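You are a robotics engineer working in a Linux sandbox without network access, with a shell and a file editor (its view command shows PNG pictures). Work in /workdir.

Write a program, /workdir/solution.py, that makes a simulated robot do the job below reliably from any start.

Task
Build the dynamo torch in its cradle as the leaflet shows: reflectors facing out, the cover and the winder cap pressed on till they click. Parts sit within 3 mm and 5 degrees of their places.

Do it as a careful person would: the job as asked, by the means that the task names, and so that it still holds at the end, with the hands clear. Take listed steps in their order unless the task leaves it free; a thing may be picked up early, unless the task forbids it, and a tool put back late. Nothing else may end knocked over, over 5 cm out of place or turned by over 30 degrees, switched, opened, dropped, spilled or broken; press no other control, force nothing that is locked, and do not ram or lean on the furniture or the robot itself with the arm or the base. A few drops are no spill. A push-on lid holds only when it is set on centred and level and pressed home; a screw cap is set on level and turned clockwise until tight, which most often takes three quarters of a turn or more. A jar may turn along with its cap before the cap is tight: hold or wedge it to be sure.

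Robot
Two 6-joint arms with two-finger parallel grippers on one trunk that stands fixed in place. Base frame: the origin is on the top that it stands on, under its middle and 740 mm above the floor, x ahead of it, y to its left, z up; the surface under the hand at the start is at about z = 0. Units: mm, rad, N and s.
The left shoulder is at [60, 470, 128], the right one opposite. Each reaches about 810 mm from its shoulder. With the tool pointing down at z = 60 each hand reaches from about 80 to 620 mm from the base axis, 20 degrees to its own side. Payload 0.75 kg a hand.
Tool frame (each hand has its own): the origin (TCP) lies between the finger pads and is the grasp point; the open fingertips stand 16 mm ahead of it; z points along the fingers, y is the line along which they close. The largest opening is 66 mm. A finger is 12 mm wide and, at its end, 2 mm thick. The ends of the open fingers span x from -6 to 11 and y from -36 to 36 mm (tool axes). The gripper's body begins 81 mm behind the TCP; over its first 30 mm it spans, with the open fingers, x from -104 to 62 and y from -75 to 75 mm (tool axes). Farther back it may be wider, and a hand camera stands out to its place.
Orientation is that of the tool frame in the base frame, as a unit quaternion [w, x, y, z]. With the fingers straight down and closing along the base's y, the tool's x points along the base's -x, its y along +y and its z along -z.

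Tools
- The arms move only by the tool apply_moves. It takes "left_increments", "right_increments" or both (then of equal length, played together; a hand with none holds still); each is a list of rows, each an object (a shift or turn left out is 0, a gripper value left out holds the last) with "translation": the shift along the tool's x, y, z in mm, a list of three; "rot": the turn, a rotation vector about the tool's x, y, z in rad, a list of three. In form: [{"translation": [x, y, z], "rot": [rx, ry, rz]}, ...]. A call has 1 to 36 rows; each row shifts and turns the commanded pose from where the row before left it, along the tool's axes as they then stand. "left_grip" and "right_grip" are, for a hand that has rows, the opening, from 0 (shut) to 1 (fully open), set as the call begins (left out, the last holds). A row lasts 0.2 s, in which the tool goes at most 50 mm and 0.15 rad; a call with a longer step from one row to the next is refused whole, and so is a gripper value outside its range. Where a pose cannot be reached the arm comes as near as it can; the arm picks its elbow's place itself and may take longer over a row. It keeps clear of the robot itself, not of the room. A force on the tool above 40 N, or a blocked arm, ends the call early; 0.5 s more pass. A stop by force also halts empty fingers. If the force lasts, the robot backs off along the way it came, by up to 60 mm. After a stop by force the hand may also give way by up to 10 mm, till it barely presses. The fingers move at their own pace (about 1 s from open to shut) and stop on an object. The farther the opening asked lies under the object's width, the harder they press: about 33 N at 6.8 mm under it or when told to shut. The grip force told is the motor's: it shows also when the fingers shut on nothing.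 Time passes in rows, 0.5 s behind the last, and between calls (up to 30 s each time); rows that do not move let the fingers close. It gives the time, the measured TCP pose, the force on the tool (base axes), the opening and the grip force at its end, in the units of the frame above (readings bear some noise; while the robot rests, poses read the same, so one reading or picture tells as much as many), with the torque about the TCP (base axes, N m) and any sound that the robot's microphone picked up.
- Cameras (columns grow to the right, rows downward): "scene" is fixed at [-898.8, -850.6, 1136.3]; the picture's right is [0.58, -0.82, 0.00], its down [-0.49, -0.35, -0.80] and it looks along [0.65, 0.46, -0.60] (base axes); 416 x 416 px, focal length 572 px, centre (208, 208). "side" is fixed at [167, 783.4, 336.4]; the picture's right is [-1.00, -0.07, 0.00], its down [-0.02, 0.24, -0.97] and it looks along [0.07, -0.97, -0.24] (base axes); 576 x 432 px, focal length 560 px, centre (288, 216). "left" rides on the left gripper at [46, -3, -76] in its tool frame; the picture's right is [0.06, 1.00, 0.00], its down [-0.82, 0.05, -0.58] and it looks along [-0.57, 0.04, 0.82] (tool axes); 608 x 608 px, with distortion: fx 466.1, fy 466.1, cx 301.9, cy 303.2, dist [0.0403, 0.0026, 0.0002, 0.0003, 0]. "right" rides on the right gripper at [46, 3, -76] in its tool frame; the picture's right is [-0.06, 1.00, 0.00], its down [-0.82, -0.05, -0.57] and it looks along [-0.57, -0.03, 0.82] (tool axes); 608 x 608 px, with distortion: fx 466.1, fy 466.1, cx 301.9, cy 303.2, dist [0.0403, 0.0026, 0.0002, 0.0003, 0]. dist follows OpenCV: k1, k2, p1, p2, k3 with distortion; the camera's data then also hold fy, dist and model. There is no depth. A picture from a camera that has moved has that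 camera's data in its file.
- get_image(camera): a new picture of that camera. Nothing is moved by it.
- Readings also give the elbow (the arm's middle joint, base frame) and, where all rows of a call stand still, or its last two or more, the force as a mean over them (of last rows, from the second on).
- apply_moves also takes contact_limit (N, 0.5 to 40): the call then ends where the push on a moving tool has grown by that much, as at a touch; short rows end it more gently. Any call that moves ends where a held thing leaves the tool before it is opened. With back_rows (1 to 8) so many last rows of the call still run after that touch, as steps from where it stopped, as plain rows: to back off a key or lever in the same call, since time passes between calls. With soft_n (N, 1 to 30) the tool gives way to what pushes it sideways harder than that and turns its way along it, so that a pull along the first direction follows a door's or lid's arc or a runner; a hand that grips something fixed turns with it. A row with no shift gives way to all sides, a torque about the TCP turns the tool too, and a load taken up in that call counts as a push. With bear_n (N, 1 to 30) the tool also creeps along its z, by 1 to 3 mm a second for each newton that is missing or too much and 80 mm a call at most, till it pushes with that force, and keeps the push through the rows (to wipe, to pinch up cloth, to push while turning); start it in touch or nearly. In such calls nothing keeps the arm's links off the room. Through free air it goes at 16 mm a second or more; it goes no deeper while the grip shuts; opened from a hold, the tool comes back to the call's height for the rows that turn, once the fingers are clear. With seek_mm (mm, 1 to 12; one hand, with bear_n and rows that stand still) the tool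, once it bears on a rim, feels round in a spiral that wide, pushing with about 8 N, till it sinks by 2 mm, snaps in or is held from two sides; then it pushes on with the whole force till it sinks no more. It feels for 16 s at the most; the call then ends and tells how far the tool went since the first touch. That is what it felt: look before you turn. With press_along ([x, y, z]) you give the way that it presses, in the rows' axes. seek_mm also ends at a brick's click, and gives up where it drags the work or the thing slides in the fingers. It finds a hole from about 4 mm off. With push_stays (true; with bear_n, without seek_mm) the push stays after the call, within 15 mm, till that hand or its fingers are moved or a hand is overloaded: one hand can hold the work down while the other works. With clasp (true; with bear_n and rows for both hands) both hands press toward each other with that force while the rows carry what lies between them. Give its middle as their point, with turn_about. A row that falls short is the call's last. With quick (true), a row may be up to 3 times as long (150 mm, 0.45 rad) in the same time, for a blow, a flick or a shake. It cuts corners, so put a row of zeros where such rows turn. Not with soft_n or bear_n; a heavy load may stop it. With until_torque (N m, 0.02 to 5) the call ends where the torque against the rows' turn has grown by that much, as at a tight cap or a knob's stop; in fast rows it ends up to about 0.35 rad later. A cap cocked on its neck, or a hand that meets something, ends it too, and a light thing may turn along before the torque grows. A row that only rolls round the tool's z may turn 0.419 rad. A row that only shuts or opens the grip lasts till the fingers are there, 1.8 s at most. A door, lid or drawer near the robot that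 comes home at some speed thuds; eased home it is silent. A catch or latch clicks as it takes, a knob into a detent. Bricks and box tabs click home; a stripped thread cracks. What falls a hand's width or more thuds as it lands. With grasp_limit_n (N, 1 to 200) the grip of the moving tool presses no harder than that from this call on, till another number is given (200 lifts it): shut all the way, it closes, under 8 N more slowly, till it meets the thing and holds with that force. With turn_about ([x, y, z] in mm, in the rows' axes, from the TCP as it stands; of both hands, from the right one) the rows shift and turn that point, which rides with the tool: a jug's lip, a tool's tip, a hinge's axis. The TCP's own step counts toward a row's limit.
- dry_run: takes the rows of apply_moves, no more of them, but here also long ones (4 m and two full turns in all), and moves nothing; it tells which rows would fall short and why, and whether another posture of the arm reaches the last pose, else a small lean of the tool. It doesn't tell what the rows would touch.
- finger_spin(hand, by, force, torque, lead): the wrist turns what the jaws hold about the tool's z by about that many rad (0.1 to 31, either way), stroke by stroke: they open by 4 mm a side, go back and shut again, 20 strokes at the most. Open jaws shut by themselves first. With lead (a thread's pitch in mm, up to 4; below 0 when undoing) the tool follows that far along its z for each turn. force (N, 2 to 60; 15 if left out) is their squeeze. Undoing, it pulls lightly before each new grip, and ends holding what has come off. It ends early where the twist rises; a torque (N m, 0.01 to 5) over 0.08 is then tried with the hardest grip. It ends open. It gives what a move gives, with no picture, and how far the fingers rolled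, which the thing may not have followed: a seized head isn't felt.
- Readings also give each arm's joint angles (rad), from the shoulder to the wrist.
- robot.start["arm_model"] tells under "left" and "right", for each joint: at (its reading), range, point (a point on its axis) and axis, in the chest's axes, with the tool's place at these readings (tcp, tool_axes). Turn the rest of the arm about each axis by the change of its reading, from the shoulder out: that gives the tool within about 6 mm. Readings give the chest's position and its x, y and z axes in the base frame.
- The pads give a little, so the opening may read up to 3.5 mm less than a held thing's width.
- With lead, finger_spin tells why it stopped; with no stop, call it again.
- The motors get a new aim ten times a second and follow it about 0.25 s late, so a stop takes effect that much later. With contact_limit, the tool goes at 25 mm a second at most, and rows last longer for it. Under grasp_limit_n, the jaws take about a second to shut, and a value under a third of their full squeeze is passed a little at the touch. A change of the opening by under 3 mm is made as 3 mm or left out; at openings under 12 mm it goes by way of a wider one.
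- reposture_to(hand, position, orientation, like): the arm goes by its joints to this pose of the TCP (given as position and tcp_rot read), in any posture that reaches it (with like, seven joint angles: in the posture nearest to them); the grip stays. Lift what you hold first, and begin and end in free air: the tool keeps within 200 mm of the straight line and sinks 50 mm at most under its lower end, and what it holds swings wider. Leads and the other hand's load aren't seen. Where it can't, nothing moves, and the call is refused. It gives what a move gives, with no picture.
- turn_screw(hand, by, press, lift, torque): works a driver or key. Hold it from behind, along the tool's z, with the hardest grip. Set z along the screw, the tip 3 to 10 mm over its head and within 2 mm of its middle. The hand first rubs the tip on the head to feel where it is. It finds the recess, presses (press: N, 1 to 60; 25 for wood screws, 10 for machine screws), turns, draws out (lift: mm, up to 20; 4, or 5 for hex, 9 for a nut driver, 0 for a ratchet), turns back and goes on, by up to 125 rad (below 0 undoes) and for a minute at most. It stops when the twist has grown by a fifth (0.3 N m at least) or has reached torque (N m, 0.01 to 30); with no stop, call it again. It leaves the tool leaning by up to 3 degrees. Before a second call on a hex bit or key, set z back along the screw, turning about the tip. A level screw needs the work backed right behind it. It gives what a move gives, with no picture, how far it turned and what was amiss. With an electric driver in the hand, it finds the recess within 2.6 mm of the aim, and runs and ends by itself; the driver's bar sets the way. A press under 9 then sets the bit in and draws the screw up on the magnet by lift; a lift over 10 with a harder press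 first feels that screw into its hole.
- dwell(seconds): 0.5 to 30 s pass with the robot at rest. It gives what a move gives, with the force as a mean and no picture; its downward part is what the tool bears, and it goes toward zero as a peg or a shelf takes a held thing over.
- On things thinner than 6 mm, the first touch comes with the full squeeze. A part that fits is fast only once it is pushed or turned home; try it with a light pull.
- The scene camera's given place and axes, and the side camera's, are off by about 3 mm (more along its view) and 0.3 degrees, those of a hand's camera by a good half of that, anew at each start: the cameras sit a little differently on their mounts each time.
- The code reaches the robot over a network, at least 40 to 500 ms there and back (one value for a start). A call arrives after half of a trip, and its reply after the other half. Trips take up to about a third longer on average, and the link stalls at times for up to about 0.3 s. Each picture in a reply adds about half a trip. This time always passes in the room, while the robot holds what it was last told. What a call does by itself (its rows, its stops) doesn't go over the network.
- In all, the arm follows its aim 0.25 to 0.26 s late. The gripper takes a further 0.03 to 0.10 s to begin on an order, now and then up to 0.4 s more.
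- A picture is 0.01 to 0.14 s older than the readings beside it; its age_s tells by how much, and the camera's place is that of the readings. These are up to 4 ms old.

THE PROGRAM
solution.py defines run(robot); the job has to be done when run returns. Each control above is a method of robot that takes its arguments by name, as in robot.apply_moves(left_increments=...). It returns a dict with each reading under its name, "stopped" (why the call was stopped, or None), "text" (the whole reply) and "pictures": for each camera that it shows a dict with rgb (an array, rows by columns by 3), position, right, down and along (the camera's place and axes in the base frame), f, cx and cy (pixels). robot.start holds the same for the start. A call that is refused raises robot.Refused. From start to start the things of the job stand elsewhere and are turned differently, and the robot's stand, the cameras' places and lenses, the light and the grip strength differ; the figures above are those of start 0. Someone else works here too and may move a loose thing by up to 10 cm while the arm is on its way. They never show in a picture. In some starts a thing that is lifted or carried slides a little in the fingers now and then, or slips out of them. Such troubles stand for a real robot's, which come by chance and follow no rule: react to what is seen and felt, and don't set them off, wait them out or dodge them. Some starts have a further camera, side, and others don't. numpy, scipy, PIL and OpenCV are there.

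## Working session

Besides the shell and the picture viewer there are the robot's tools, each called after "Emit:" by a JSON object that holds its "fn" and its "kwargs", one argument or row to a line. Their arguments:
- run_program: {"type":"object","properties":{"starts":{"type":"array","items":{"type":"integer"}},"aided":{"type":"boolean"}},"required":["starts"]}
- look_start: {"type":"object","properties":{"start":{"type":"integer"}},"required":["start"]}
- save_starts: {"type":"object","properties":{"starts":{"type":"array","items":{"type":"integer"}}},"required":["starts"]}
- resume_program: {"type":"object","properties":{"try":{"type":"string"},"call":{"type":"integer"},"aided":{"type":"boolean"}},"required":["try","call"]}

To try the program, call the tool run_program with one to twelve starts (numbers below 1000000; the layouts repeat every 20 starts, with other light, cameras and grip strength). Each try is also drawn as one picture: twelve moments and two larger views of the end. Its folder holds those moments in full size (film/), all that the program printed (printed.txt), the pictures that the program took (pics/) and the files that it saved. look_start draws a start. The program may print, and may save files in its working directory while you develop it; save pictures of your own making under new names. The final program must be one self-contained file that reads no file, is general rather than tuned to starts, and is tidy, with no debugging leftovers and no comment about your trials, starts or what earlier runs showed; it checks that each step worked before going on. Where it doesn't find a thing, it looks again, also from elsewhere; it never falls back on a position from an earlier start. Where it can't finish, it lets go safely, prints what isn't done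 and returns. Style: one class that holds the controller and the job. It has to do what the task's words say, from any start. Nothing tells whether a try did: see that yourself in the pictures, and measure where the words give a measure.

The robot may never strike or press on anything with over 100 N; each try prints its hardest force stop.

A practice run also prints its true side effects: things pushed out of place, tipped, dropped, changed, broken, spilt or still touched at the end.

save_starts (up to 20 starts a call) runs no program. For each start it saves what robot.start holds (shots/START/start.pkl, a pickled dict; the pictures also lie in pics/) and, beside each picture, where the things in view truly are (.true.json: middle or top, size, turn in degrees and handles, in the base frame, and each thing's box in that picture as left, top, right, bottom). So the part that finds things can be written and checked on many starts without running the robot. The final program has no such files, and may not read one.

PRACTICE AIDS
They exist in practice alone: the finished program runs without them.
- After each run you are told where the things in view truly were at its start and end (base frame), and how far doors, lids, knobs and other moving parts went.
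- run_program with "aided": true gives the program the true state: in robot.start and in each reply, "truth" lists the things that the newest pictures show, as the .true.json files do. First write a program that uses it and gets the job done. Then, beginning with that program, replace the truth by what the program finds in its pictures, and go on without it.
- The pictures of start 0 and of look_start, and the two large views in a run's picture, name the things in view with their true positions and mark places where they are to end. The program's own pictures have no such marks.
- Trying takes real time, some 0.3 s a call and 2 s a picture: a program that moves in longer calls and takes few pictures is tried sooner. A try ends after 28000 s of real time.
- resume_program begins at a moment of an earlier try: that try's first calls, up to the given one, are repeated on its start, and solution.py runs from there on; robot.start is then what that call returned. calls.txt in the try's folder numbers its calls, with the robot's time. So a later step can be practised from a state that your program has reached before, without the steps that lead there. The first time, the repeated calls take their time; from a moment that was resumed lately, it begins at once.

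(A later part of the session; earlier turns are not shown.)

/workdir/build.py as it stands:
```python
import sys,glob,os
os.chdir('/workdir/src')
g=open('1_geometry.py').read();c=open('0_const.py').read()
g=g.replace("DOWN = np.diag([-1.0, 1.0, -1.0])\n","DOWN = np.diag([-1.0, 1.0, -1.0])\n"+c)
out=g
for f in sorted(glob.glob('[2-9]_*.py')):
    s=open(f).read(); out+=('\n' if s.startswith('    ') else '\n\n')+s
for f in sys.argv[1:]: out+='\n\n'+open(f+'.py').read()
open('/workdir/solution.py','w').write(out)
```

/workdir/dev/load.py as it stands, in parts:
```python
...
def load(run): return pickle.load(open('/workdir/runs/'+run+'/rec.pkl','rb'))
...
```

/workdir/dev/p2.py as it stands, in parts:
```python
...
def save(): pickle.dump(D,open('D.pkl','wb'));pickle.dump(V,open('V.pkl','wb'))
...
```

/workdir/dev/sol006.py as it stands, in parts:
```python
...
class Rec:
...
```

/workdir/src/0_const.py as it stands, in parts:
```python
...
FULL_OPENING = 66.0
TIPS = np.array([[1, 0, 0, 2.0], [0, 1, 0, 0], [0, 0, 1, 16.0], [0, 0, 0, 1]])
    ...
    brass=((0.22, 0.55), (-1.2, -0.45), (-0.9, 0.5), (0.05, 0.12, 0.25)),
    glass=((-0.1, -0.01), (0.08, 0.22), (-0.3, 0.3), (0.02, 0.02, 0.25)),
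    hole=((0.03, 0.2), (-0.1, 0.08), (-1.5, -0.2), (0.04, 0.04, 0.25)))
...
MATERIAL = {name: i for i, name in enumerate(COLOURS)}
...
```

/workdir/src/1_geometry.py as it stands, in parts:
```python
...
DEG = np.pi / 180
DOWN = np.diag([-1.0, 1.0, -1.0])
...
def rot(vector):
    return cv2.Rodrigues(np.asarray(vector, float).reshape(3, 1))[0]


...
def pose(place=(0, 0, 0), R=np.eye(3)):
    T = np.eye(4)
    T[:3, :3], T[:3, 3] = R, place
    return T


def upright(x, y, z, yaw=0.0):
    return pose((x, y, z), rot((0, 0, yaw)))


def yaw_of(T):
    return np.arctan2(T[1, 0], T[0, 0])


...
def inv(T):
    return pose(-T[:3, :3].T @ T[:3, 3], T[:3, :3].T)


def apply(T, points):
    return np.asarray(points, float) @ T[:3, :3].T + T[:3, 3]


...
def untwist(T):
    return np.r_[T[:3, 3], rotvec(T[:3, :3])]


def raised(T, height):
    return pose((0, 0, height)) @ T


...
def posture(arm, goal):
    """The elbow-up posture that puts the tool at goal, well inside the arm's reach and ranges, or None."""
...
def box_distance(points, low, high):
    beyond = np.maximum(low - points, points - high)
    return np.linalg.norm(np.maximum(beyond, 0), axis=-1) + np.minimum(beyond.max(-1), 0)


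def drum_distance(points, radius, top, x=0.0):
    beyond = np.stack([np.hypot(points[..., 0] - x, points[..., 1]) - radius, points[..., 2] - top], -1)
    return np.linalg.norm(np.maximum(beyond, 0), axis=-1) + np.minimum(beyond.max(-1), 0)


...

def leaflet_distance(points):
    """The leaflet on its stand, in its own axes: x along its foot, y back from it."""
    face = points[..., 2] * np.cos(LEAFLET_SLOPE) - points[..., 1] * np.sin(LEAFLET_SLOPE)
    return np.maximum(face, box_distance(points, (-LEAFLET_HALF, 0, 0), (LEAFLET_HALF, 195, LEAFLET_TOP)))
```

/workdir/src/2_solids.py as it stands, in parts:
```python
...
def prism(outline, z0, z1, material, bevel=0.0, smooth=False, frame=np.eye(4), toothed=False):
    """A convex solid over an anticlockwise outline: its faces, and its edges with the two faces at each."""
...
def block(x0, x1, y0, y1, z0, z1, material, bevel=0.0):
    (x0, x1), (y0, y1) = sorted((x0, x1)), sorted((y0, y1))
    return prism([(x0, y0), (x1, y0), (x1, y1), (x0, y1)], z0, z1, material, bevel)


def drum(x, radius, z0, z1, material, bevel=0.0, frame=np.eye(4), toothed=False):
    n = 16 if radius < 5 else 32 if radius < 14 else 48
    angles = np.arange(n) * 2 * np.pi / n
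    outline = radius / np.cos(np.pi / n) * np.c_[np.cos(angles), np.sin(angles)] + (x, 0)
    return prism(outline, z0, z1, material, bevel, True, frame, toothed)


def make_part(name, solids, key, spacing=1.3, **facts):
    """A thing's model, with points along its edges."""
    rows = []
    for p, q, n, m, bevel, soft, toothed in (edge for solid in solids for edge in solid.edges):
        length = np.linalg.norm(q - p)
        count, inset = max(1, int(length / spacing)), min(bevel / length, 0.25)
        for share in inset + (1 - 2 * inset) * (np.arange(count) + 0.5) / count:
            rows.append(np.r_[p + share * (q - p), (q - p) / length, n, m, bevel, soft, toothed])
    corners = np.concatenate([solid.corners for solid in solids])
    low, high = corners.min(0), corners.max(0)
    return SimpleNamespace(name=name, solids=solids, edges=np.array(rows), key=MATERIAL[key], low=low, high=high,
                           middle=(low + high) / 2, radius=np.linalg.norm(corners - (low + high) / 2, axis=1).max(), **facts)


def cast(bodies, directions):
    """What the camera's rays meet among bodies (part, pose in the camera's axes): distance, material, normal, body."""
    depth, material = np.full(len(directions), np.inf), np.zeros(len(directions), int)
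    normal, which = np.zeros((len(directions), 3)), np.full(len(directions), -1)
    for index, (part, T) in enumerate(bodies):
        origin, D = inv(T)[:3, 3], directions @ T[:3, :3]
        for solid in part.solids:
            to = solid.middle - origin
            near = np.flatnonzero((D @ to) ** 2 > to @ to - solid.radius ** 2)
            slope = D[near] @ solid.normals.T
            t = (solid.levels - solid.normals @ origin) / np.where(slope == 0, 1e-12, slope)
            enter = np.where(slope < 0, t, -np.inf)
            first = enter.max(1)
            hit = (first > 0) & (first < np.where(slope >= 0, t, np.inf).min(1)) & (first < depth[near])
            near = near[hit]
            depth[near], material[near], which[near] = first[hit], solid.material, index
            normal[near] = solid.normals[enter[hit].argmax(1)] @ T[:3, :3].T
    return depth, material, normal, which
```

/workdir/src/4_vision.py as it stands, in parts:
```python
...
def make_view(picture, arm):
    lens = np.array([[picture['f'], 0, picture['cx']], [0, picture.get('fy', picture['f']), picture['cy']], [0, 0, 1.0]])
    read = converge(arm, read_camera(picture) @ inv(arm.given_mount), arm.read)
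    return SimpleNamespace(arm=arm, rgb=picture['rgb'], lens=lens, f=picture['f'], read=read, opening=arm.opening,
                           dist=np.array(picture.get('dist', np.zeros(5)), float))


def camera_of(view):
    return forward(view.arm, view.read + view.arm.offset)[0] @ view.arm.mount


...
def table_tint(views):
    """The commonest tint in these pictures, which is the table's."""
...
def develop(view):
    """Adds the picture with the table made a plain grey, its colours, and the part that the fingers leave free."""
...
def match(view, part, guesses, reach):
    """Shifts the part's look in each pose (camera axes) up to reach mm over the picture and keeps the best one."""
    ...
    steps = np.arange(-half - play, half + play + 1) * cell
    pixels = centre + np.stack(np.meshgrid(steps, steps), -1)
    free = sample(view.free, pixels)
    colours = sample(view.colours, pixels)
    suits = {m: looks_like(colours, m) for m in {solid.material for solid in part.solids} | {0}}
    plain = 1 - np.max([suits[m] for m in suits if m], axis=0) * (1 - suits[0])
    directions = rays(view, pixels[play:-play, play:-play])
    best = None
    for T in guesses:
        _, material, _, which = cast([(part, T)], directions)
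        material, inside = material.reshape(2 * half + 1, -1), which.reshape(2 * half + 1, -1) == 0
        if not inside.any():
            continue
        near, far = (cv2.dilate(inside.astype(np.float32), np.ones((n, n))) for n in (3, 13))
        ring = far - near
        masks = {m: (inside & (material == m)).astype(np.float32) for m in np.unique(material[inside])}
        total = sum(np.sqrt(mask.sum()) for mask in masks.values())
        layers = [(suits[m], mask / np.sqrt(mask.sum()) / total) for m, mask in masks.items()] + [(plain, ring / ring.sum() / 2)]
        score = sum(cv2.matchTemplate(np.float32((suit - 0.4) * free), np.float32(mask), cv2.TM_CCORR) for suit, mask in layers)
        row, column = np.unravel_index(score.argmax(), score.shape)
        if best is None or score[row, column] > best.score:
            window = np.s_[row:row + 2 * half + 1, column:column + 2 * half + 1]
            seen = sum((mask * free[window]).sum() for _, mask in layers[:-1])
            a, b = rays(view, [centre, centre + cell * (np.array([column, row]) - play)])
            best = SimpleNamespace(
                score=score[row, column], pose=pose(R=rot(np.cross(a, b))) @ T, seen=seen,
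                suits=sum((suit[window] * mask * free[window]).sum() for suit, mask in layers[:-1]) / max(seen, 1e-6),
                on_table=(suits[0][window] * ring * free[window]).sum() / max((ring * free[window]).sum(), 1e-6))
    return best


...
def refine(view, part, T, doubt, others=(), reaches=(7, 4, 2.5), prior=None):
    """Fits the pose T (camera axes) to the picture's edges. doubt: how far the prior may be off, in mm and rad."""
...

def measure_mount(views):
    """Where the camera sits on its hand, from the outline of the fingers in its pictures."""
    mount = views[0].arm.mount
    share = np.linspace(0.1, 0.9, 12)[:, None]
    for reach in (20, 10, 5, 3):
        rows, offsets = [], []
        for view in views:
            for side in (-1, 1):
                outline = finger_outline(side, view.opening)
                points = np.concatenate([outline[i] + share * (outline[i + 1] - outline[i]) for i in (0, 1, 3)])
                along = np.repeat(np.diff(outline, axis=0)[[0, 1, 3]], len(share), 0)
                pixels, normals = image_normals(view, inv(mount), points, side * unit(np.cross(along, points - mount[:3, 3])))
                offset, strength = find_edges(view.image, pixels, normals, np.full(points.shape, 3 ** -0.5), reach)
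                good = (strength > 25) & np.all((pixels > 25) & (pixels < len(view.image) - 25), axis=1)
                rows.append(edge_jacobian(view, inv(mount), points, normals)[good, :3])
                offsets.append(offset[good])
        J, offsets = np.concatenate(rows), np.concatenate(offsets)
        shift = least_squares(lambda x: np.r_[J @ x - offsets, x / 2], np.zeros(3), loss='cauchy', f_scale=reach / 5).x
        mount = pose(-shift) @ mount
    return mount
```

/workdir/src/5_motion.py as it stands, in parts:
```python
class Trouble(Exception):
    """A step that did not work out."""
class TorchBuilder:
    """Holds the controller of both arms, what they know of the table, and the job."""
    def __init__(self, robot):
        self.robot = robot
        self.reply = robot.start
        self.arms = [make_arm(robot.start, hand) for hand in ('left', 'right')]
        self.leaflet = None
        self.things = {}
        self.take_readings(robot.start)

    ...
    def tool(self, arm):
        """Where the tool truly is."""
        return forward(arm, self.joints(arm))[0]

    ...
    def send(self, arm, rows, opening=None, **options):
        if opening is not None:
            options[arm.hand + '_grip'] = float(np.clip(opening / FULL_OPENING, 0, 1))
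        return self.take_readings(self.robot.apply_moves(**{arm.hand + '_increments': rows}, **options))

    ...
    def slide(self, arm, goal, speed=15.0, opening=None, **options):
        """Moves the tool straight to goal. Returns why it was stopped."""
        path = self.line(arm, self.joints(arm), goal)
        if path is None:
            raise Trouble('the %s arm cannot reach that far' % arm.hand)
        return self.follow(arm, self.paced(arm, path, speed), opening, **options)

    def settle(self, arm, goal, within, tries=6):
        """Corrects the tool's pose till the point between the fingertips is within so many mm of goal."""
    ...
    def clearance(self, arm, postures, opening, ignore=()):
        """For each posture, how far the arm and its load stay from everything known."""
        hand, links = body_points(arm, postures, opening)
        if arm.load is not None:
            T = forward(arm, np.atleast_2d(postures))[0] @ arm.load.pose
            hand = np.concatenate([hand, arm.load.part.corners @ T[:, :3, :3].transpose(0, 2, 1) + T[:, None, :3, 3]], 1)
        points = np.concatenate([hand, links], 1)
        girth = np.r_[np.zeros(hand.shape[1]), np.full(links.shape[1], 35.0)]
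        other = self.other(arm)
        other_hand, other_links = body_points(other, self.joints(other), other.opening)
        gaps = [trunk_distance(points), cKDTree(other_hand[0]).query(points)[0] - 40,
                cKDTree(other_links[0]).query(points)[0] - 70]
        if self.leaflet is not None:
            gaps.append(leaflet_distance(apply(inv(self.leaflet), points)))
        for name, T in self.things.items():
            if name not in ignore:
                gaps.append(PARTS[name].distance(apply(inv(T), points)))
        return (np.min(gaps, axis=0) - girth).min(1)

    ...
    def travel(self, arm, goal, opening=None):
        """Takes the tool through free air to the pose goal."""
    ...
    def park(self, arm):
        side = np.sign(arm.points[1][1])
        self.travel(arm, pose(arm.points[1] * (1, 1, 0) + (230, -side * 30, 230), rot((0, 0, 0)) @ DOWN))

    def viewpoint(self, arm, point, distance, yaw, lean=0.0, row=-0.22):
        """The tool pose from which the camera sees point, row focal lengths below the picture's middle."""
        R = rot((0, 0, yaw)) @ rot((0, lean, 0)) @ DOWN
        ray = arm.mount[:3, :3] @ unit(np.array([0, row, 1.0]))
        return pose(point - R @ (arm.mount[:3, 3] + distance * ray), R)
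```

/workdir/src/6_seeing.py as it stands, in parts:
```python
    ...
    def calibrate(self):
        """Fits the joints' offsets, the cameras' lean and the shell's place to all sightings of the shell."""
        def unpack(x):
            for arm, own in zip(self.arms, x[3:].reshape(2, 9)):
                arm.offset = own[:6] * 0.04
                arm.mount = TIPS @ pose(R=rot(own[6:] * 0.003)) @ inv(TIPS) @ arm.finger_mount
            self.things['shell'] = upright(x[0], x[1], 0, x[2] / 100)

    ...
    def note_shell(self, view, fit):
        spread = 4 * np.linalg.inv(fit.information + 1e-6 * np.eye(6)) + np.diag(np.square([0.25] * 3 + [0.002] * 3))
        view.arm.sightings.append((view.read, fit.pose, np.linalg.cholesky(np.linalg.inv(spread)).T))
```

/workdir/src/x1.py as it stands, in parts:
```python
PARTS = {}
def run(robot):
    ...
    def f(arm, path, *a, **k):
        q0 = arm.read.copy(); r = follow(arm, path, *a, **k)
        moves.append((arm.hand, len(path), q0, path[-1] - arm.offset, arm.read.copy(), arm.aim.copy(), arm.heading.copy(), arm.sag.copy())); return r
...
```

View /workdir/start0/pics/000_left.png

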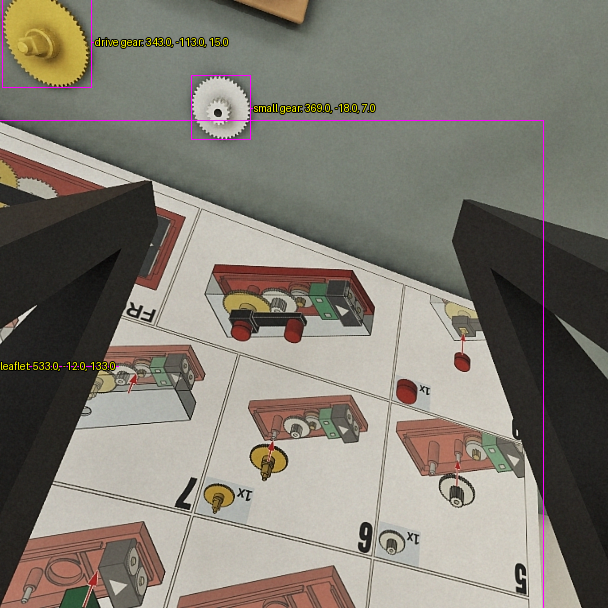

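View /workdir/start0/pics/000_side.png

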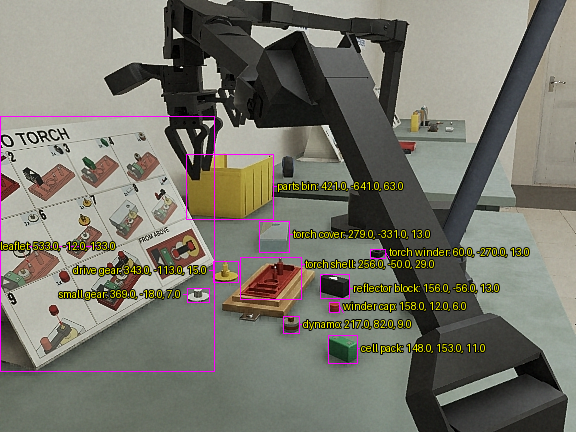

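View /workdir/start0/pics/000_scene.png

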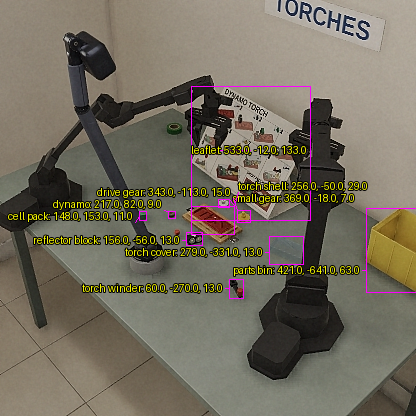

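```bash
cd /workdir && cat > src/3_parts.py <<'EOF'
# ---------------------------------------------------------------- the torch

def shell_solids():
    """The torch's shell in its cradle: x runs from the reflector's end to the winder's, z up from the table."""
    solids = [block(-90.1, 90.1, -48.1, 48.1, 0, 10.65, 'wood', 0.65), block(-69, 69, -27, 27, 12, 14, 'red'),
              block(-42.45, -40.15, -23, 23, 14, 21, 'red', 0.3), block(-21.45, -19.1, -23, 23, 14, 21, 'red', 0.3),
              drum(-6, 13.25, 14, 20.1, 'red'), drum(-6, 11.4, 20.1, 20.12, 'groove'),
              drum(15, 3.9, 14, 28.2, 'red'), drum(15, 1.9, 36.9, 37.2, 'steel'),
              drum(43, 5, 14, 35.9, 'red'), drum(43, 2.5, 44, 44.3, 'steel')]
    for s in (-1, 1):
        solids += [block(s * 71.05, s * 78.65, -36.65, 36.65, 10.65, 19.6, 'wood', 0.6),
                   block(-71.05, 71.05, s * 28.95, s * 36.65, 10.65, 19.6, 'wood', 0.6),
                   block(s * 65, s * 71.05, -28.95, 28.95, 14, 20.2, 'red', 0.6),
                   block(-65, 65, s * 23, s * 28.95, 14, 20.2, 'red', 0.6),
                   block(s * 65, s * 67.1, -17.7, 17.7, 20.2, 25, 'red', 0.3),
                   block(-40, 60, s * 23, s * 24.9, 20.2, 25, 'red', 0.3),
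                   block(-40.15, -21.45, s * 17.7, s * 23, 14, 21, 'red', 0.3)]
    return solids


def make_parts():
    """The parts in the leaflet's order.

    seat: x and z of its place in the shell; entry: how far over its place it begins to engage; period: the least
    turn that leaves it alike (0: round); width and grip: the fingers' gap on it and their tips' height over its foot."""
    sides = (-1, 1)
    discs = [drum(0, 9.37, 0, 1.3, 'steel', frame=pose((-9.5, s * 10.4, 15.9), rot((0, -90 * DEG, 0)))) for s in sides]
    arrow = prism([(-6.45, 0), (5.2, -8.4), (5.2, 8.4)], 26.1, 26.2, 'white')
    poles = [block(-3.1, 3.1, s * 7.9, s * 13.05, 22, 22.1, 'steel') for s in sides]
    hub = [block(s * 4.55, s * 9.5, -9.5, 9.5, 0, 10.05, 'black', 0.6) for s in sides]
    hub += [block(-4.55, 4.55, s * 4.55, s * 9.5, 0, 10.05, 'black', 0.6) for s in sides]
    return [
        make_part('reflector block', [block(-9.5, 9.5, -22.05, 22.05, 0, 26.1, 'black', 1.0), arrow] + discs, 'black',
                  seat=(-53.1, 14), entry=11, period=360 * DEG, width=44, grip=13),
        make_part('cell pack', [block(-8.4, 8.4, -16.85, 16.85, 0, 22, 'green', 2.2)] + poles, 'green',
                  seat=(-30.8, 14), entry=7, period=180 * DEG, width=34, grip=12),
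        make_part('dynamo', [drum(0, 11, 0, 12, 'steel'), drum(0, 11.1, 3.5, 8.6, 'copper'),
                             drum(0, 4, 12, 18, 'brass', toothed=True)], 'brass',
                  seat=(-6, 14), entry=6, period=0, width=22, grip=6.5),
        make_part('small gear', [drum(0, 16.55, 0, 3.05, 'white', toothed=True), drum(0, 5.95, 3.05, 14, 'white', toothed=True),
                                 drum(0, 2.2, 14, 14.05, 'hole')], 'white',
                  seat=(15, 28.2), entry=9.5, period=0, width=11, grip=6),
        make_part('drive gear', [drum(0, 21.55, 0, 3, 'yellow', toothed=True), drum(0, 7.05, 3, 12, 'yellow', 0.4),
                                 block(-4, 4, -4, 4, 12, 23.6, 'yellow', 0.5), drum(0, 2.55, 23.6, 29.05, 'yellow', 0.4)], 'yellow',
                  seat=(43, 35.9), entry=9, period=90 * DEG, width=8, grip=15),
        make_part('cover', [block(-70, 70, -27.9, 27.9, 0, 26.3, 'glass'), drum(43, 8.05, 26.3, 26.35, 'table')], 'glass',
                  seat=(0, 20.2), entry=22, period=360 * DEG, width=56, grip=10),
        make_part('winder', hub + [block(-56, -9.5, -5.75, 5.75, 0, 5, 'black', 0.6), drum(-49.3, 7.4, 5, 26, 'red', 2.4)], 'red',
                  seat=(43, 47.9), entry=12, period=360 * DEG, width=19, grip=3),
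        make_part('winder cap', [drum(0, 7.85, 0, 11, 'red', 0.9)], 'red',
                  seat=(43, 59), entry=6, period=0, width=16, grip=3.5)]


SHELL = make_part('shell', shell_solids(), 'wood', period=360 * DEG)
PARTS = make_parts()
REFLECTOR, CELLS, DYNAMO, SMALL_GEAR, DRIVE_GEAR, COVER, WINDER, CAP = PARTS
EOF
python3 - <<'EOF'
import re
p='/workdir/src/2_solids.py';s=open(p).read()
old=s[s.index("def make_part("):s.index("def cast(")]
new='''class Part:
    """A thing's model, with points along its edges; key is the material that gives it away."""

    def __init__(self, name, solids, key, **facts):
        vars(self).update(facts, name=name, solids=solids, key=MATERIAL[key])
        corners = np.concatenate([solid.corners for solid in solids])
        self.low, self.high = corners.min(0), corners.max(0)
        self.middle = (self.low + self.high) / 2
        self.radius = np.linalg.norm(corners - self.middle, axis=1).max()
        rows, spacing = [], 2.2 if self.radius > 50 else 1.3
        for p, q, n, m, bevel, soft, toothed in (edge for solid in solids for edge in solid.edges):
            length = np.linalg.norm(q - p)
            count, inset = max(1, int(length / spacing)), min(bevel / length, 0.25)
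            for share in inset + (1 - 2 * inset) * (np.arange(count) + 0.5) / count:
                rows.append(np.r_[p + share * (q - p), (q - p) / length, n, m, bevel, soft, toothed])
        self.edges = np.array(rows)
        self.outline = self.edges[np.unique(np.floor(self.edges[:, :3] / 12), axis=0, return_index=True)[1], :3]

    def distance(self, points):
        """How far the points, given in its own axes, are from it at least."""
        distance = box_distance(points, self.low, self.high)
        near = distance < 25
        exact = np.min([(points[near] @ solid.normals.T - solid.levels).max(1) for solid in self.solids], axis=0)
        distance[near] = np.maximum(distance[near], exact)
        return distance


'''
s=s.replace(old,new);open(p,'w').write(s)
p='/workdir/src/3_parts.py';s=open(p).read().replace('make_part(','Part(');open(p,'w').write(s)
p='/workdir/src/0_const.py';s=open(p).read()
s=s.replace("glass=((-0.1, -0.01), (0.08, 0.22), (-0.3, 0.3), (0.02, 0.02, 0.25))","glass=((-0.085, -0.03), (0.055, 0.13), (-0.35, 0.35), (0.015, 0.015, 0.25))")
open(p,'w').write(s)
EOF
cat runs/006_start2/calls.txt | head -12; python3 - <<'EOF'
import pickle,numpy as np
d=pickle.load(open('/workdir/shots/0/start.pkl','rb'))
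m=d['arm_model']['left']
for k in m: print(k,m[k])
print(d['text'][:600] if 'text' in d else d.keys())
EOF
```

```text
1 0.9 s reposture_to
2 3.6 s apply_moves
3 4.5 s reposture_to
4 6.6 s apply_moves
5 7.5 s reposture_to
6 9.9 s apply_moves
7 10.2 s get_image
8 11.1 s reposture_to
9 12.8 s apply_moves
10 13.0 s get_image
11 14.0 s reposture_to
12 15.9 s apply_moves
at [0.98245, 0.77231, 0.0, 0.40527, -0.00017, 1.9902, 0.97337]
range [[-3.05433, 3.05433], [-1.81514, 1.22173], [0.0, 0.0], [0.03491, 3.10669], [-3.05433, 3.05433], [-1.8326, 2.19911], [-3.05433, 3.05433]]
point [[60.0, 470.0, -48.0], [60.0, 470.0, 0.0], [60.0, 470.0, 0.0], [199.9, 260.4, 173.4], [302.4, 106.7, 250.0], [353.7, 29.9, 288.3], [352.1, 32.2, 183.6]]
axis [[0.0, 0.0, -1.0], [0.8318, 0.555, 0.0], [0.0, 0.0, 0.0], [0.8318, 0.555, 0.0], [-0.5127, 0.7683, -0.3832], [0.8318, 0.5551, 0.0001], [0.0145, -0.0219, 0.9997]]
slides [False, False, False, False, False, False, False]
tcp [350.8, 34.3, 88.7]
tool_axes [[-0.9999, 0.0081, 0.0139], [0.0084, 0.9997, 0.0218], [-0.0137, 0.0219, -0.9997]]
time: 0.0
left_position: [350.7, 34.4, 216.7]
left_tcp_rot: [-0.007, 0.004, 1.0, 0.01]
left_ft_force: [-1.8, 3.4, -1.8]
left_wrist_torque: [-0.08, -0.03, -0.04]
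left_opening: 66.0
left_grip_force: 0.1
left_joint angles: [0.983, 0.771, 0.0, 0.405, 0.0, 1.99, 0.974]
left_elbow: [200.1, 260.1, 301.0]
right_position: [352.1, -325.0, 257.1]
right_tcp_rot: [-0.008, 0.0, 1.0, -0.005]
right_ft_force: [-1.0, -1.0, 0.6]
right_wrist_torque: [0.03, -0.01, 0.0]
right_opening: 66.0
right_grip_force: 0.1
right_joint angles: [0.461, -0.094, 0.0, 1.583, -0.002, 1.672, 0.461]
right_elbow: [88.0, -456.1, 432.1]
```

```bash
cd /workdir && python3 - <<'EOF'
p='/workdir/src/1_geometry.py';s=open(p).read()
s=s.replace('''def leaflet_distance(points):''','''def plinth_distance(arm, points):
    """An arm's own foot and shoulder."""
    points = points - arm.points[1] * (1, 1, 0)
    return np.min([drum_distance(points, radius, top) for radius, top in ((110, 25), (85, 85), (65, 200))], axis=0)


def leaflet_distance(points):''')
open(p,'w').write(s)
p='/workdir/src/5_motion.py';s=open(p).read()
s=s.replace("arm.load.part.corners @","arm.load.part.outline @")
s=s.replace('''        for name, T in self.things.items():
            if name not in ignore:
                gaps.append(PARTS[name].distance(apply(inv(T), points)))
        return (np.min(gaps, axis=0) - girth).min(1)''','''        gaps += [part.distance(apply(inv(T), points)) for part, T in self.places.items() if part not in ignore]
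        return np.minimum((np.min(gaps, axis=0) - girth).min(1), plinth_distance(arm, hand).min(1))''')
s=s.replace("self.things = {}","self.places = {}\n        self.fitted = []")
open(p,'w').write(s)
p='/workdir/src/6_seeing.py';s=open(p).read()
s=s.replace("self.things['shell']","self.places[SHELL]")
open(p,'w').write(s)
p='/workdir/src/4_vision.py';s=open(p).read()
s=s.replace('''def measure_mount(views):''','''def spun(part, T, yaw):
    """The pose T turned about the part's own middle."""
    return T @ pose(part.middle) @ upright(0, 0, 0, yaw) @ pose(-part.middle)


def match_standing(view, part, expected, reach, yaws):
    """Matches the part standing near the pose expected (base frame), turned by any of these yaws."""
    camera = camera_of(view)
    if apply(inv(camera) @ expected, part.middle)[2] < part.radius * 0.6 + 30:
        return None
    found = match(view, part, [inv(camera) @ spun(part, expected, yaw) for yaw in yaws], reach)
    if found is not None:
        turned = spun(part, expected, yaws[found.index])
        ray, middle = camera[:3, :3] @ apply(found.pose, part.middle), apply(turned, part.middle)
        found.place = pose(camera[:3, 3] + ray * (middle[2] - camera[2, 3]) / min(ray[2], -1.0) - middle) @ turned
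    return found


def measure_mount(views):''')
s=s.replace("    for T in guesses:\n        _, material","    for index, T in enumerate(guesses):\n        _, material").replace("score=score[row, column], pose=","score=score[row, column], index=index, pose=")
open(p,'w').write(s)
EOF
cat >> src/6_seeing.py <<'EOF'

    def look(self, arm):
        return develop(make_view(self.robot.get_image(camera=arm.hand)['pictures'][arm.hand], arm))

    def bodies(self, view, but):
        """The other known things in the camera's axes, which may hide the one looked for or lie behind it."""
        to_camera = inv(camera_of(view))
        bodies = [(part, to_camera @ T) for part, T in self.places.items()]
        if view.arm.load is not None:
            bodies.append((view.arm.load.part, inv(view.arm.mount) @ view.arm.load.pose))
        return [(part, T) for part, T in bodies if part is not but]

    def sight_shell(self, view, reach):
        """Measures the shell in this picture without trusting the camera's place."""
        expected = inv(camera_of(view)) @ self.places[SHELL]
        scales = (0.9, 0.95, 1, 1.05, 1.1) if reach > 10 else (0.98, 1, 1.02)
        rough = match(view, SHELL, [pose(expected[:3, 3] * (k - 1)) @ spun(SHELL, expected, yaw)
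                                    for k in scales for yaw in np.array([-2, -1, 0, 1, 2]) * min(0.06, reach / 400)], reach)
        if rough is None:
            return None
        fits = [refine(view, SHELL, rough.pose, (10, 10, 10, 0.08, 0.08, 0.08), self.bodies(view, SHELL), reaches)
                for reaches in ((14, 9, 6, 4, 2.5), (7, 5, 4, 2.5))]
        return max((fit for fit in fits if fit is not None), key=lambda fit: fit.fit, default=None)

    def views_of(self, arm, point, distances, leans, margin, row=-0.22):
        """The postures, with their tool poses, from which the arm can look at point."""
        poses = [self.viewpoint(arm, point, distance, yaw, lean, row)
                 for distance in distances for lean in leans for yaw in np.arange(12) * 30 * DEG]
        options = [(q, T) for q, T in ((posture(arm, T), T) for T in poses) if q is not None]
        if not options:
            return []
        gaps = self.clearance(arm, np.array([q for q, _ in options]), FULL_OPENING)
        return [option for option, gap in zip(options, gaps) if gap > margin]

    def learn_arm(self, arm):
        """Looks at the shell from postures that differ as much as they can, to calibrate the arm."""
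        visited = []
        for _ in range(8):
            distances = (170, 210, 260) if visited else (230, 270)
            options = self.views_of(arm, self.places[SHELL][:3, 3] + (0, 0, 15), distances, (-0.3, 0, 0.25), 35)
            if len(arm.sightings) >= 5 or not options:
                break
            q, T = max(options, key=lambda o: min((np.abs((o[0] - q) * (2, 2, 2, 1, 1, 0.6)).sum() for q in visited),
                                                  default=-np.abs(o[0] - arm.read).sum()))
            visited.append(q)
            self.travel(arm, T, FULL_OPENING)
            view = self.look(arm)
            fit = self.sight_shell(view, 45 if len(arm.sightings) < 2 else 15)
            if fit is not None and fit.fit > 0.55 and fit.count > 150:
                self.note_shell(view, fit)
                self.calibrate()

    def locate(self, view, part, expected, reach, spread):
        """Measures a part that stands near the pose expected and is turned by spread at most."""
        spread = min(spread, part.period / 2)
        rough = match_standing(view, part, expected, reach, np.linspace(-spread, spread, 2 * int(spread / 0.15) + 1))
        if rough is not None:
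            rough = match_standing(view, part, rough.place, 4, (0, -0.1, -0.05, 0.05, 0.1) if spread else (0,))
        if rough is None:
            return None
        camera = camera_of(view)
        fit = refine(view, part, inv(camera) @ rough.place, (4, 4, 1.2, 0.012, 0.012, 0.1), self.bodies(view, part), (9, 6, 4, 2.5))
        if fit is not None:
            fit.place, fit.suits, fit.seen = camera @ fit.pose, rough.suits, rough.seen
        return fit
EOF
cat > src/7_handling.py <<'EOF'
    # ------------------------------------------------------------ handling

    def grip_pose(self, part, turn):
        """The part's pose in the tool's axes when it is held as meant."""
        return inv(upright(0, 0, part.grip, turn) @ pose(R=DOWN) @ inv(TIPS))

    def seat(self, part, turn=0.0):
        return self.places[SHELL] @ upright(part.seat[0], 0, part.seat[1], turn)

    def ease(self, arm, goal, opening, ignore, rise=60):
        """The arm's least clearance on the way down to the tool pose goal; -inf where it cannot go."""
        postures = [posture(arm, raised(goal, height)) for height in (0, rise)]
        if any(q is None for q in postures):
            return -np.inf
        return self.clearance(arm, np.array(postures), opening, ignore).min()

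    def grips(self, arm, part, place):
        """The ways in which the arm can take the part from this place: its clearance, and the turn of the grip."""
        step = 30 * DEG if part.period == 0 else min(part.period, 180 * DEG)
        turns = np.arange(round(360 * DEG / step)) * step
        opening = min(FULL_OPENING, part.width + 18)
        ways = [(self.ease(arm, place @ inv(self.grip_pose(part, turn)), opening, [part]), turn) for turn in turns]
        return [way for way in ways if way[0] > 2]

    def seatings(self, arm, part, held):
        """The turns of the seat at which the arm can set the part in, when it holds it in the pose held."""
        turn = -yaw_of(inv(held) @ pose(R=DOWN))
        turns = [0.0] if part.period > 180 * DEG else [turn, turn + np.pi]
        if 0 < part.period <= 180 * DEG:
            turns = [round(turn / part.period) * part.period for turn in turns]
        ways = [(self.ease(arm, self.seat(part, turn) @ inv(held), part.width + 8, [SHELL, part] + self.fitted), turn) for turn in turns]
        return [way for way in ways if way[0] > 2]

    def rest(self, arm, rows, opening=None, **options):
        return self.send(arm, [{}] * rows, opening, **options)

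    def pick(self, arm, part, turn):
        held = self.grip_pose(part, turn)
        wide = min(FULL_OPENING, part.width + 18)
        top = part.high[2] - part.grip
        self.travel(arm, raised(self.places[part] @ inv(held), top + 45), FULL_OPENING)
        for reach, spread, height in ((30, 0.3, top + 12), (6, 0.1, 0)):
            fit = self.locate(self.look(arm), part, self.places[part], reach, spread)
            if fit is None or fit.fit < 0.4:
                raise Trouble('the %s is not where it was' % part.name)
            yaw = yaw_of(fit.place if part.period else self.places[part])
            self.places[part] = upright(*fit.place[:3, 3], yaw)
            goal = self.places[part] @ inv(held)
            if height:
                self.slide(arm, raised(goal, height))
        self.settle(arm, raised(goal, top + 6), 1.5, 3)
        self.rest(arm, 1, wide)
        self.slide(arm, raised(goal, 1), 8)
        self.settle(arm, goal, 1.2, 4)
        before = inv(self.tool(arm)) @ self.places[part]
        self.rest(arm, 1, 0)
        arm.load = SimpleNamespace(part=part, pose=pose((before[0, 3], 0, before[2, 3]), held[:3, :3]))
        del self.places[part]
        self.slide(arm, raised(self.tool(arm), 35), 10)
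        self.measure_load(arm, self.look(arm))

    def measure_load(self, arm, view):
        part, T = arm.load.part, inv(arm.mount) @ arm.load.pose
        fit = refine(view, part, T, (2, 1, 1.5, 0.01, 0.03, 0.03), self.bodies(view, part), (12, 7, 4, 2.5))
        if fit is not None:
            arm.load.pose = arm.mount @ fit.pose
        return fit
EOF
cat > src/x2.py <<'EOF'
TRUE = {'shell':'torch shell','cover':'torch cover','winder':'torch winder'}
def true_pose(rec, part):
    t = rec.truth[TRUE.get(part.name, part.name)]
    return upright(*t['centre'][:2], 0, t['yaw'] * DEG) @ pose((-part.middle[0] if part is WINDER else 0, 0, 0))
def six(T):
    u = untwist(T); return np.r_[u[:3], u[3:] / DEG]
def spy(b, rec):
    for n in ('locate', 'measure_load', 'sight_shell'):
        def wrap_(f, n=n):
            def g(*a, **k):
                r = f(*a, **k)
                print('  ', rec.n, n, None if r is None else 'fit %.2f n %d' % (r.fit, r.count), end=' ')
                if r is not None and n == 'locate': print(a[1].name, 'suits %.2f' % r.suits, six(inv(a[2]) @ r.place), 'z %.1f' % r.place[2, 3], end='')
                if n == 'measure_load': print(a[0].load.pose[:3, 3], six(a[0].load.pose @ pose(R=rot((0, np.pi, 0))))[3:], 'open', a[0].opening, end='')
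                print(); return r
            return g
        setattr(b, n, wrap_(getattr(b, n)))
def prepare(b, rec):
    t = rec.truth['leaflet']
    b.leaflet = upright(*t['centre'][:2], 0, t['yaw'] * DEG) @ pose((0, -96, 0))
    for p in [SHELL] + PARTS: b.places[p] = true_pose(rec, p)
    for arm in b.arms[::-1]: b.park(arm)
    for arm, s in zip(b.arms, (1, -1)):
        views = []
        for yaw in (0, 1.0 * s):
            b.travel(arm, pose((250, s * 300, 230), rot((0, 0, yaw)) @ DOWN))
            views.append(make_view(rec.get_image(camera=arm.hand)['pictures'][arm.hand], arm))
        arm.tint = table_tint(views)
        arm.mount = arm.finger_mount = measure_mount([develop(v) for v in views])
        b.learn_arm(arm); b.park(arm)
        print(arm.hand, 'offset', arm.offset / DEG, 'shell', six(inv(true_pose(rec, SHELL)) @ b.places[SHELL]))
def run(robot):
    rec = Rec(robot); b = TorchBuilder(rec); spy(b, rec)
    def show(tag, arm, seat):
        r = b.reply
        print('  ', rec.n, tag, six(inv(seat) @ b.tool(arm) @ arm.load.pose), 'F', r[arm.hand + '_ft_force'], 'open', arm.opening, '|', ' / '.join(l for l in r['text'].split('\n') if not l.startswith(('left_', 'right_', 'chest'))))
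    try:
        prepare(b, rec); last = None
        for part in PARTS:
            print('==', part.name)
            opts = []
            for arm in b.arms:
                for gap, turn in b.grips(arm, part, b.places[part]):
                    for gap2, turn2 in b.seatings(arm, part, b.grip_pose(part, turn)):
                        opts.append((min(gap, 15) + min(gap2, 15) - np.linalg.norm(b.places[part][:3, 3] - arm.points[1]) / 100 - np.linalg.norm(b.seat(part)[:3, 3] - arm.points[1]) / 100, arm, turn, turn2))
            _, arm, turn, turn2 = max(opts, key=lambda o: o[0])
            if last is not None and last is not arm: b.park(last)
            last = arm
            print(arm.hand, turn, turn2)
            b.pick(arm, part, turn)
            seat = b.seat(part, turn2)
            b.travel(arm, raised(seat, part.entry + 22) @ inv(arm.load.pose))
            view = b.look(arm); b.measure_load(arm, view)
            cam = camera_of(view)
            fit = refine(view, SHELL, inv(cam) @ b.places[SHELL], (1, 1, 1, .01, .01, .01), b.bodies(view, SHELL))
            if fit: print('   shell fit %.2f n %d' % (fit.fit, fit.count), six(inv(b.places[SHELL]) @ cam @ fit.pose))
            goal = raised(seat, part.entry + 3) @ inv(arm.load.pose)
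            b.slide(arm, goal, 8); show('over', arm, seat)
            b.settle(arm, goal, 0.7, 6); show('settled', arm, seat)
            b.look(arm)
            b.rest(arm, 10, bear_n=8, seek_mm=4); show('seek', arm, seat)
            b.look(arm)
            if part in (COVER, CAP):
                b.rest(arm, 15, bear_n=25); show('press', arm, seat)
            b.rest(arm, 1, min(66, part.width + 12)); show('open', arm, seat)
            b.places[part] = seat; b.fitted.append(part); arm.load = None
            arm.aim = arm.read + arm.sag
            b.slide(arm, raised(b.tool(arm), 55), 10); b.rest(arm, 1, 66)
            view = b.look(arm); cam = camera_of(view)
            fit = refine(view, part, inv(cam) @ seat, (2, 2, 3, .03, .03, .05), b.bodies(view, part), (12, 7, 4, 2.5))
            if fit: print('   seated fit %.2f n %d' % (fit.fit, fit.count), six(inv(seat) @ cam @ fit.pose), rec.truth[TRUE.get(part.name, part.name)])
        b.park(last)
    except Exception: traceback.print_exc()
    print('time', b.reply['time'], rec.n); rec.save()
EOF
sed -i 's/^PARTS = {}$//' src/x1.py; python3 build.py rec x2 && python3 -c "import solution"
```

```text
(no output)
```

Emit:
{"fn": "run_program", "kwargs": {
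  "starts": [1],
  "aided": true
}}

```text
start 1: the program ran to its end; ended at 288 s after 157 calls; force stops 0; side effects: none; picture: runs/007_start1/film.png
truly, at the start (base frame, mm): reflector block middle [82.0, 170.0, 13.0], turned -68.0 degrees; cell pack middle [208.0, 191.0, 11.0], turned -88.0 degrees; dynamo middle [369.0, 338.0, 9.0], turned -174.0 degrees; small gear middle [296.0, 204.0, 7.0], turned 115.0 degrees; drive gear middle [215.0, -138.0, 15.0], turned -3.0 degrees; torch winder middle [119.0, -107.0, 13.0], turned -139.0 degrees; torch cover middle [225.0, -244.0, 13.0], turned -168.0 degrees; winder cap middle [143.0, -51.0, 6.0], turned -34.0 degrees; leaflet middle [520.0, 37.0, 133.0], turned -92.0 degrees; torch shell middle [233.0, 38.0, 29.0], turned -91.0 degrees
truly, at the end (base frame, mm): reflector block middle [234.0, 92.0, 29.0], turned -92.0 degrees; cell pack middle [234.0, 69.0, 27.0], turned -93.0 degrees; dynamo middle [234.0, 45.0, 25.0], turned -104.0 degrees; small gear middle [233.0, 24.0, 36.0], turned -95.0 degrees; drive gear middle [215.0, -138.0, 15.0], turned -3.0 degrees; torch winder middle [119.0, -107.0, 13.0], turned -139.0 degrees; torch cover middle [225.0, -244.0, 13.0], turned -168.0 degrees; winder cap middle [143.0, -51.0, 6.0], turned -34.0 degrees; torch shell middle [233.0, 39.0, 29.0], turned -91.0 degrees; leaflet middle [520.0, 37.0, 133.0], turned -92.0 degrees; parts bin middle [516.0, -506.0, 63.0], turned -1.0 degrees
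16 over [ 9.3  -0.53 19.5   0.84 -1.93 -0.86] F [2.0, -6.5, 11.5] open 20.7 | time: 203.3 / left joints allow a turn about the tool's z of: [2.618, -3.316]
   122 settled [-2.57 -1.13  2.3  -0.44  0.72 -0.24] F [-0.4, 1.2, -1.7] open 20.3 | time: 209.7 / left joints allow a turn about the tool's z of: [2.618, -3.316]
   124 seek [-0.41  3.35  0.9   0.77 -2.48  0.01] F [3.6, -11.7, 9.4] open 20.3 | time: 227.9 / left joints allow a turn about the tool's z of: [2.618, -3.316] / the left tool went since the first touch: [1.9, 3.5, 0.0]
   126 open [-5.85  2.27 -2.94  0.34 -1.6   0.24] F [-0.3, -2.1, 3.6] open 34.3 | time: 229.2 / left joints allow a turn about the tool's z of: [2.618, -3.316]
   seated fit 0.75 n 67 [-0.2  -0.25  1.63  0.08 -0.43  0.11] {'name': 'dynamo', 'centre': [233.0, 44.0, 25.0], 'size': [22.0, 22.0, 18.0], 'yaw': -104.0, 'tilt': 0, 'foot_top_z': [16.0, 35.0]}
== small gear
left 0.0 -0.0
   132 locate fit 0.73 n 87 small gear suits 0.95 [-6.79 -4.98 -0.03 -0.06 -0.16  0.  ] z -0.0
   134 locate fit 0.60 n 74 small gear suits 0.91 [-0.36  0.08  0.59  0.08 -0.12 -0.8 ] z 0.6
   140 measure_load fit 0.52 n 35 [ 1.6   0.14 22.95] [ 0.06 -0.31 -0.05] open 10.9
   143 measure_load fit 0.45 n 36 [ 2.44  0.35 21.66] [-0.22 -0.42 -0.05] open 10.5
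   shell fit 0.62 n 309 [-0.79  0.41 -0.63  0.61 -0.23 -0.02]
   144 over [-0.63  0.98 11.82  0.05  0.11 -0.17] F [0.0, -2.4, 3.6] open 10.5 | time: 258.6 / left joints allow a turn about the tool's z of: [2.618, -3.316]
   150 settled [-1.69  0.01  9.48 -0.04  0.34  0.15] F [3.2, -10.0, -1.2] open 10.5 | time: 263.7 / left joints allow a turn about the tool's z of: [2.618, -3.316]
   152 seek [-0.56  1.14  0.72  0.37 -1.56  2.43] F [5.2, -9.1, 8.0] open 10.5 | time: 282.4 / left joints allow a turn about the tool's z of: [2.618, -3.316] / the left tool went since the first touch: [1.1, 0.4, -0.2]
   154 open [-3.88 -2.83 -2.88  0.09 -1.01  2.41] F [2.7, -6.1, 7.0] open 22.2 | time: 283.7 / left joints allow a turn about the tool's z of: [2.618, -3.316]
   seated fit 0.65 n 88 [-2.35 -0.39  3.06 -0.29 -0.03  0.04] {'name': 'small gear', 'centre': [233.0, 24.0, 36.0], 'size': [33.0, 33.0, 14.0], 'yaw': -95.0, 'tilt': 0, 'foot_top_z': [29.0, 43.0]}
== drive gear
Traceback (most recent call last):
  File "solution.py", line 1060, in run
    _, arm, turn, turn2 = max(opts, key=lambda o: o[0])
                          ~~~^^^^^^^^^^^^^^^^^^^^^^^^^^
ValueError: max() iterable argument is empty
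time 287.3 157
```

```bash
cd /workdir && cat runs/007_start1/printed.txt | cut -c1-260 | sed 's/left joints allow a turn about the tool.s z of: [^]]*]//'
```

```text
   13 sight_shell fit 0.89 n 1288 
   16 sight_shell fit 0.77 n 1200 
   19 sight_shell fit 0.88 n 1296 
   22 sight_shell fit 0.81 n 1196 
   25 sight_shell fit 0.88 n 1384 
left offset [ 0.    0.23 -0.43 -1.67 -2.82 -2.97] shell [-3.63 15.03  0.    0.    0.    0.42]
   36 sight_shell fit 0.82 n 1105 
   40 sight_shell fit 0.78 n 960 
   43 sight_shell fit 0.84 n 1284 
   46 sight_shell fit 0.75 n 969 
   49 sight_shell fit 0.72 n 975 
right offset [-0.53  0.6  -0.7  -0.5   1.68  0.19] shell [ 1.45  3.87  0.    0.    0.   -0.97]
== reflector block
left 0.0 0.0
   54 locate fit 0.95 n 248 reflector block suits 0.74 [ 2.36  6.19  0.81  0.06 -0.25 -0.79] z 0.8
   56 locate fit 0.94 n 282 reflector block suits 0.73 [ 0.15  0.09 -0.53  0.04 -0.17  0.05] z 0.3
   63 measure_load fit 0.95 n 228 [ 2.52  0.14 28.35] [ 0.17 -0.33  0.17] open 43.3
   66 measure_load fit 0.93 n 228 [ 2.56  0.12 29.8 ] [0.27 0.06 0.22] open 43.3
   shell fit 0.69 n 800 [-0.29  0.51  0.19 -0.07 -0.27 -0.  ]
   67 over [-0.25 -0.2  14.25 -0.12 -0.18 -0.01] F [0.5, -1.8, 3.3] open 43.3 | time: 111.0 / 
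   67 settled [-0.25 -0.2  14.25 -0.12 -0.18 -0.01] F [0.5, -1.8, 3.3] open 43.3 | time: 111.0 / 
   69 seek [ 0.22 -0.41  2.36  0.65 -1.35  1.03] F [6.8, -6.5, 10.2] open 43.3 | time: 129.4 /  / the left tool went since the first touch: [-0.7, 0.0, 0.4]
   71 open [-2.76 -6.53 -2.45 -0.04 -0.42  1.03] F [2.5, -0.6, 2.3] open 56.2 | time: 130.7 / 
   seated fit 0.86 n 207 [-1.34 -1.16  2.32  0.05  0.22  0.51] {'name': 'reflector block', 'centre': [233.0, 93.0, 29.0], 'size': [21.0, 44.0, 26.0], 'yaw': -90.0, 'tilt': 0, 'foot_top_z': [16.0, 42.0]}
== cell pack
left 0.0 0.0
   77 locate fit 0.82 n 115 cell pack suits 0.85 [ 0.97  6.08  0.13 -0.12 -0.15 -0.68] z 0.1
   79 locate fit 0.82 n 131 cell pack suits 0.86 [ 0.01  0.42  0.29 -0.03  0.13  0.11] z 0.4
   86 measure_load fit 0.80 n 87 [ 2.05  0.13 27.  ] [0.15 0.84 0.4 ] open 32.8
   89 measure_load fit 0.81 n 91 [ 3.15  0.05 28.24] [0.31 4.08 0.26] open 32.8
   shell fit 0.65 n 492 [ 0.21  0.22 -0.22 -0.21 -0.09  0.04]
   90 over [ 0.39  1.19  8.77 -0.21  0.28 -0.24] F [2.3, -7.3, -0.4] open 32.8 | time: 151.7 / 
   93 settled [ 0.52 -0.16 10.69 -0.3   0.03 -0.07] F [-1.1, 0.1, -5.3] open 32.8 | time: 154.2 / 
   95 seek [ 8.78  6.96  8.45  1.24 -3.53 -0.9 ] F [4.0, -8.1, 10.0] open 32.8 | time: 172.7 /  / the left tool went since the first touch: [2.3, 1.7, -0.1]
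   97 open [ 2.09  3.71  1.45  0.55 -2.26 -0.94] F [0.9, -1.7, 2.4] open 45.6 | time: 174.0 / 
   seated fit 0.09 n 10 [ 0.77  0.09 -0.23 -0.27  0.16  1.23] {'name': 'cell pack', 'centre': [240.0, 59.0, 33.0], 'size': [17.0, 34.0, 22.0], 'yaw': -92.0, 'tilt': 0, 'foot_top_z': [22.0, 44.0]}
== dynamo
left 0.0 -0.0
   103 locate fit 0.67 n 62 dynamo suits 0.68 [-9.65  5.89  0.76  0.08 -0.36  0.  ] z 0.8
   105 locate fit 0.77 n 81 dynamo suits 0.61 [-0.27 -0.31  0.3   0.08 -0.34  0.46] z 1.1
   112 measure_load fit 0.83 n 69 [ 4.14  0.18 21.16] [-0.1  -0.57 -0.02] open 20.7
   115 measure_load fit 0.67 n 57 [ 4.29  0.28 20.91] [-0.01 -0.54 -0.13] open 20.7
   shell fit 0.59 n 299 [ 0.03  0.43 -0.43 -0.58 -0.08  0.11]
   116 over [ 9.3  -0.53 19.5   0.84 -1.93 -0.86] F [2.0, -6.5, 11.5] open 20.7 | time: 203.3 / 
   122 settled [-2.57 -1.13  2.3  -0.44  0.72 -0.24] F [-0.4, 1.2, -1.7] open 20.3 | time: 209.7 / 
   124 seek [-0.41  3.35  0.9   0.77 -2.48  0.01] F [3.6, -11.7, 9.4] open 20.3 | time: 227.9 /  / the left tool went since the first touch: [1.9, 3.5, 0.0]
   126 open [-5.85  2.27 -2.94  0.34 -1.6   0.24] F [-0.3, -2.1, 3.6] open 34.3 | time: 229.2 / 
   seated fit 0.75 n 67 [-0.2  -0.25  1.63  0.08 -0.43  0.11] {'name': 'dynamo', 'centre': [233.0, 44.0, 25.0], 'size': [22.0, 22.0, 18.0], 'yaw': -104.0, 'tilt': 0, 'foot_top_z': [16.0, 35.0]}
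== small gear
left 0.0 -0.0
   132 locate fit 0.73 n 87 small gear suits 0.95 [-6.79 -4.98 -0.03 -0.06 -0.16  0.  ] z -0.0
   134 locate fit 0.60 n 74 small gear suits 0.91 [-0.36  0.08  0.59  0.08 -0.12 -0.8 ] z 0.6
   140 measure_load fit 0.52 n 35 [ 1.6   0.14 22.95] [ 0.06 -0.31 -0.05] open 10.9
   143 measure_load fit 0.45 n 36 [ 2.44  0.35 21.66] [-0.22 -0.42 -0.05] open 10.5
   shell fit 0.62 n 309 [-0.79  0.41 -0.63  0.61 -0.23 -0.02]
   144 over [-0.63  0.98 11.82  0.05  0.11 -0.17] F [0.0, -2.4, 3.6] open 10.5 | time: 258.6 / 
   150 settled [-1.69  0.01  9.48 -0.04  0.34  0.15] F [3.2, -10.0, -1.2] open 10.5 | time: 263.7 / 
   152 seek [-0.56  1.14  0.72  0.37 -1.56  2.43] F [5.2, -9.1, 8.0] open 10.5 | time: 282.4 /  / the left tool went since the first touch: [1.1, 0.4, -0.2]
   154 open [-3.88 -2.83 -2.88  0.09 -1.01  2.41] F [2.7, -6.1, 7.0] open 22.2 | time: 283.7 / 
   seated fit 0.65 n 88 [-2.35 -0.39  3.06 -0.29 -0.03  0.04] {'name': 'small gear', 'centre': [233.0, 24.0, 36.0], 'size': [33.0, 33.0, 14.0], 'yaw': -95.0, 'tilt': 0, 'foot_top_z': [29.0, 43.0]}
== drive gear
Traceback (most recent call last):
  File "solution.py", line 1060, in run
    _, arm, turn, turn2 = max(opts, key=lambda o: o[0])
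                          ~~~^^^^^^^^^^^^^^^^^^^^^^^^^^
ValueError: max() iterable argument is empty
time 287.3 157
```

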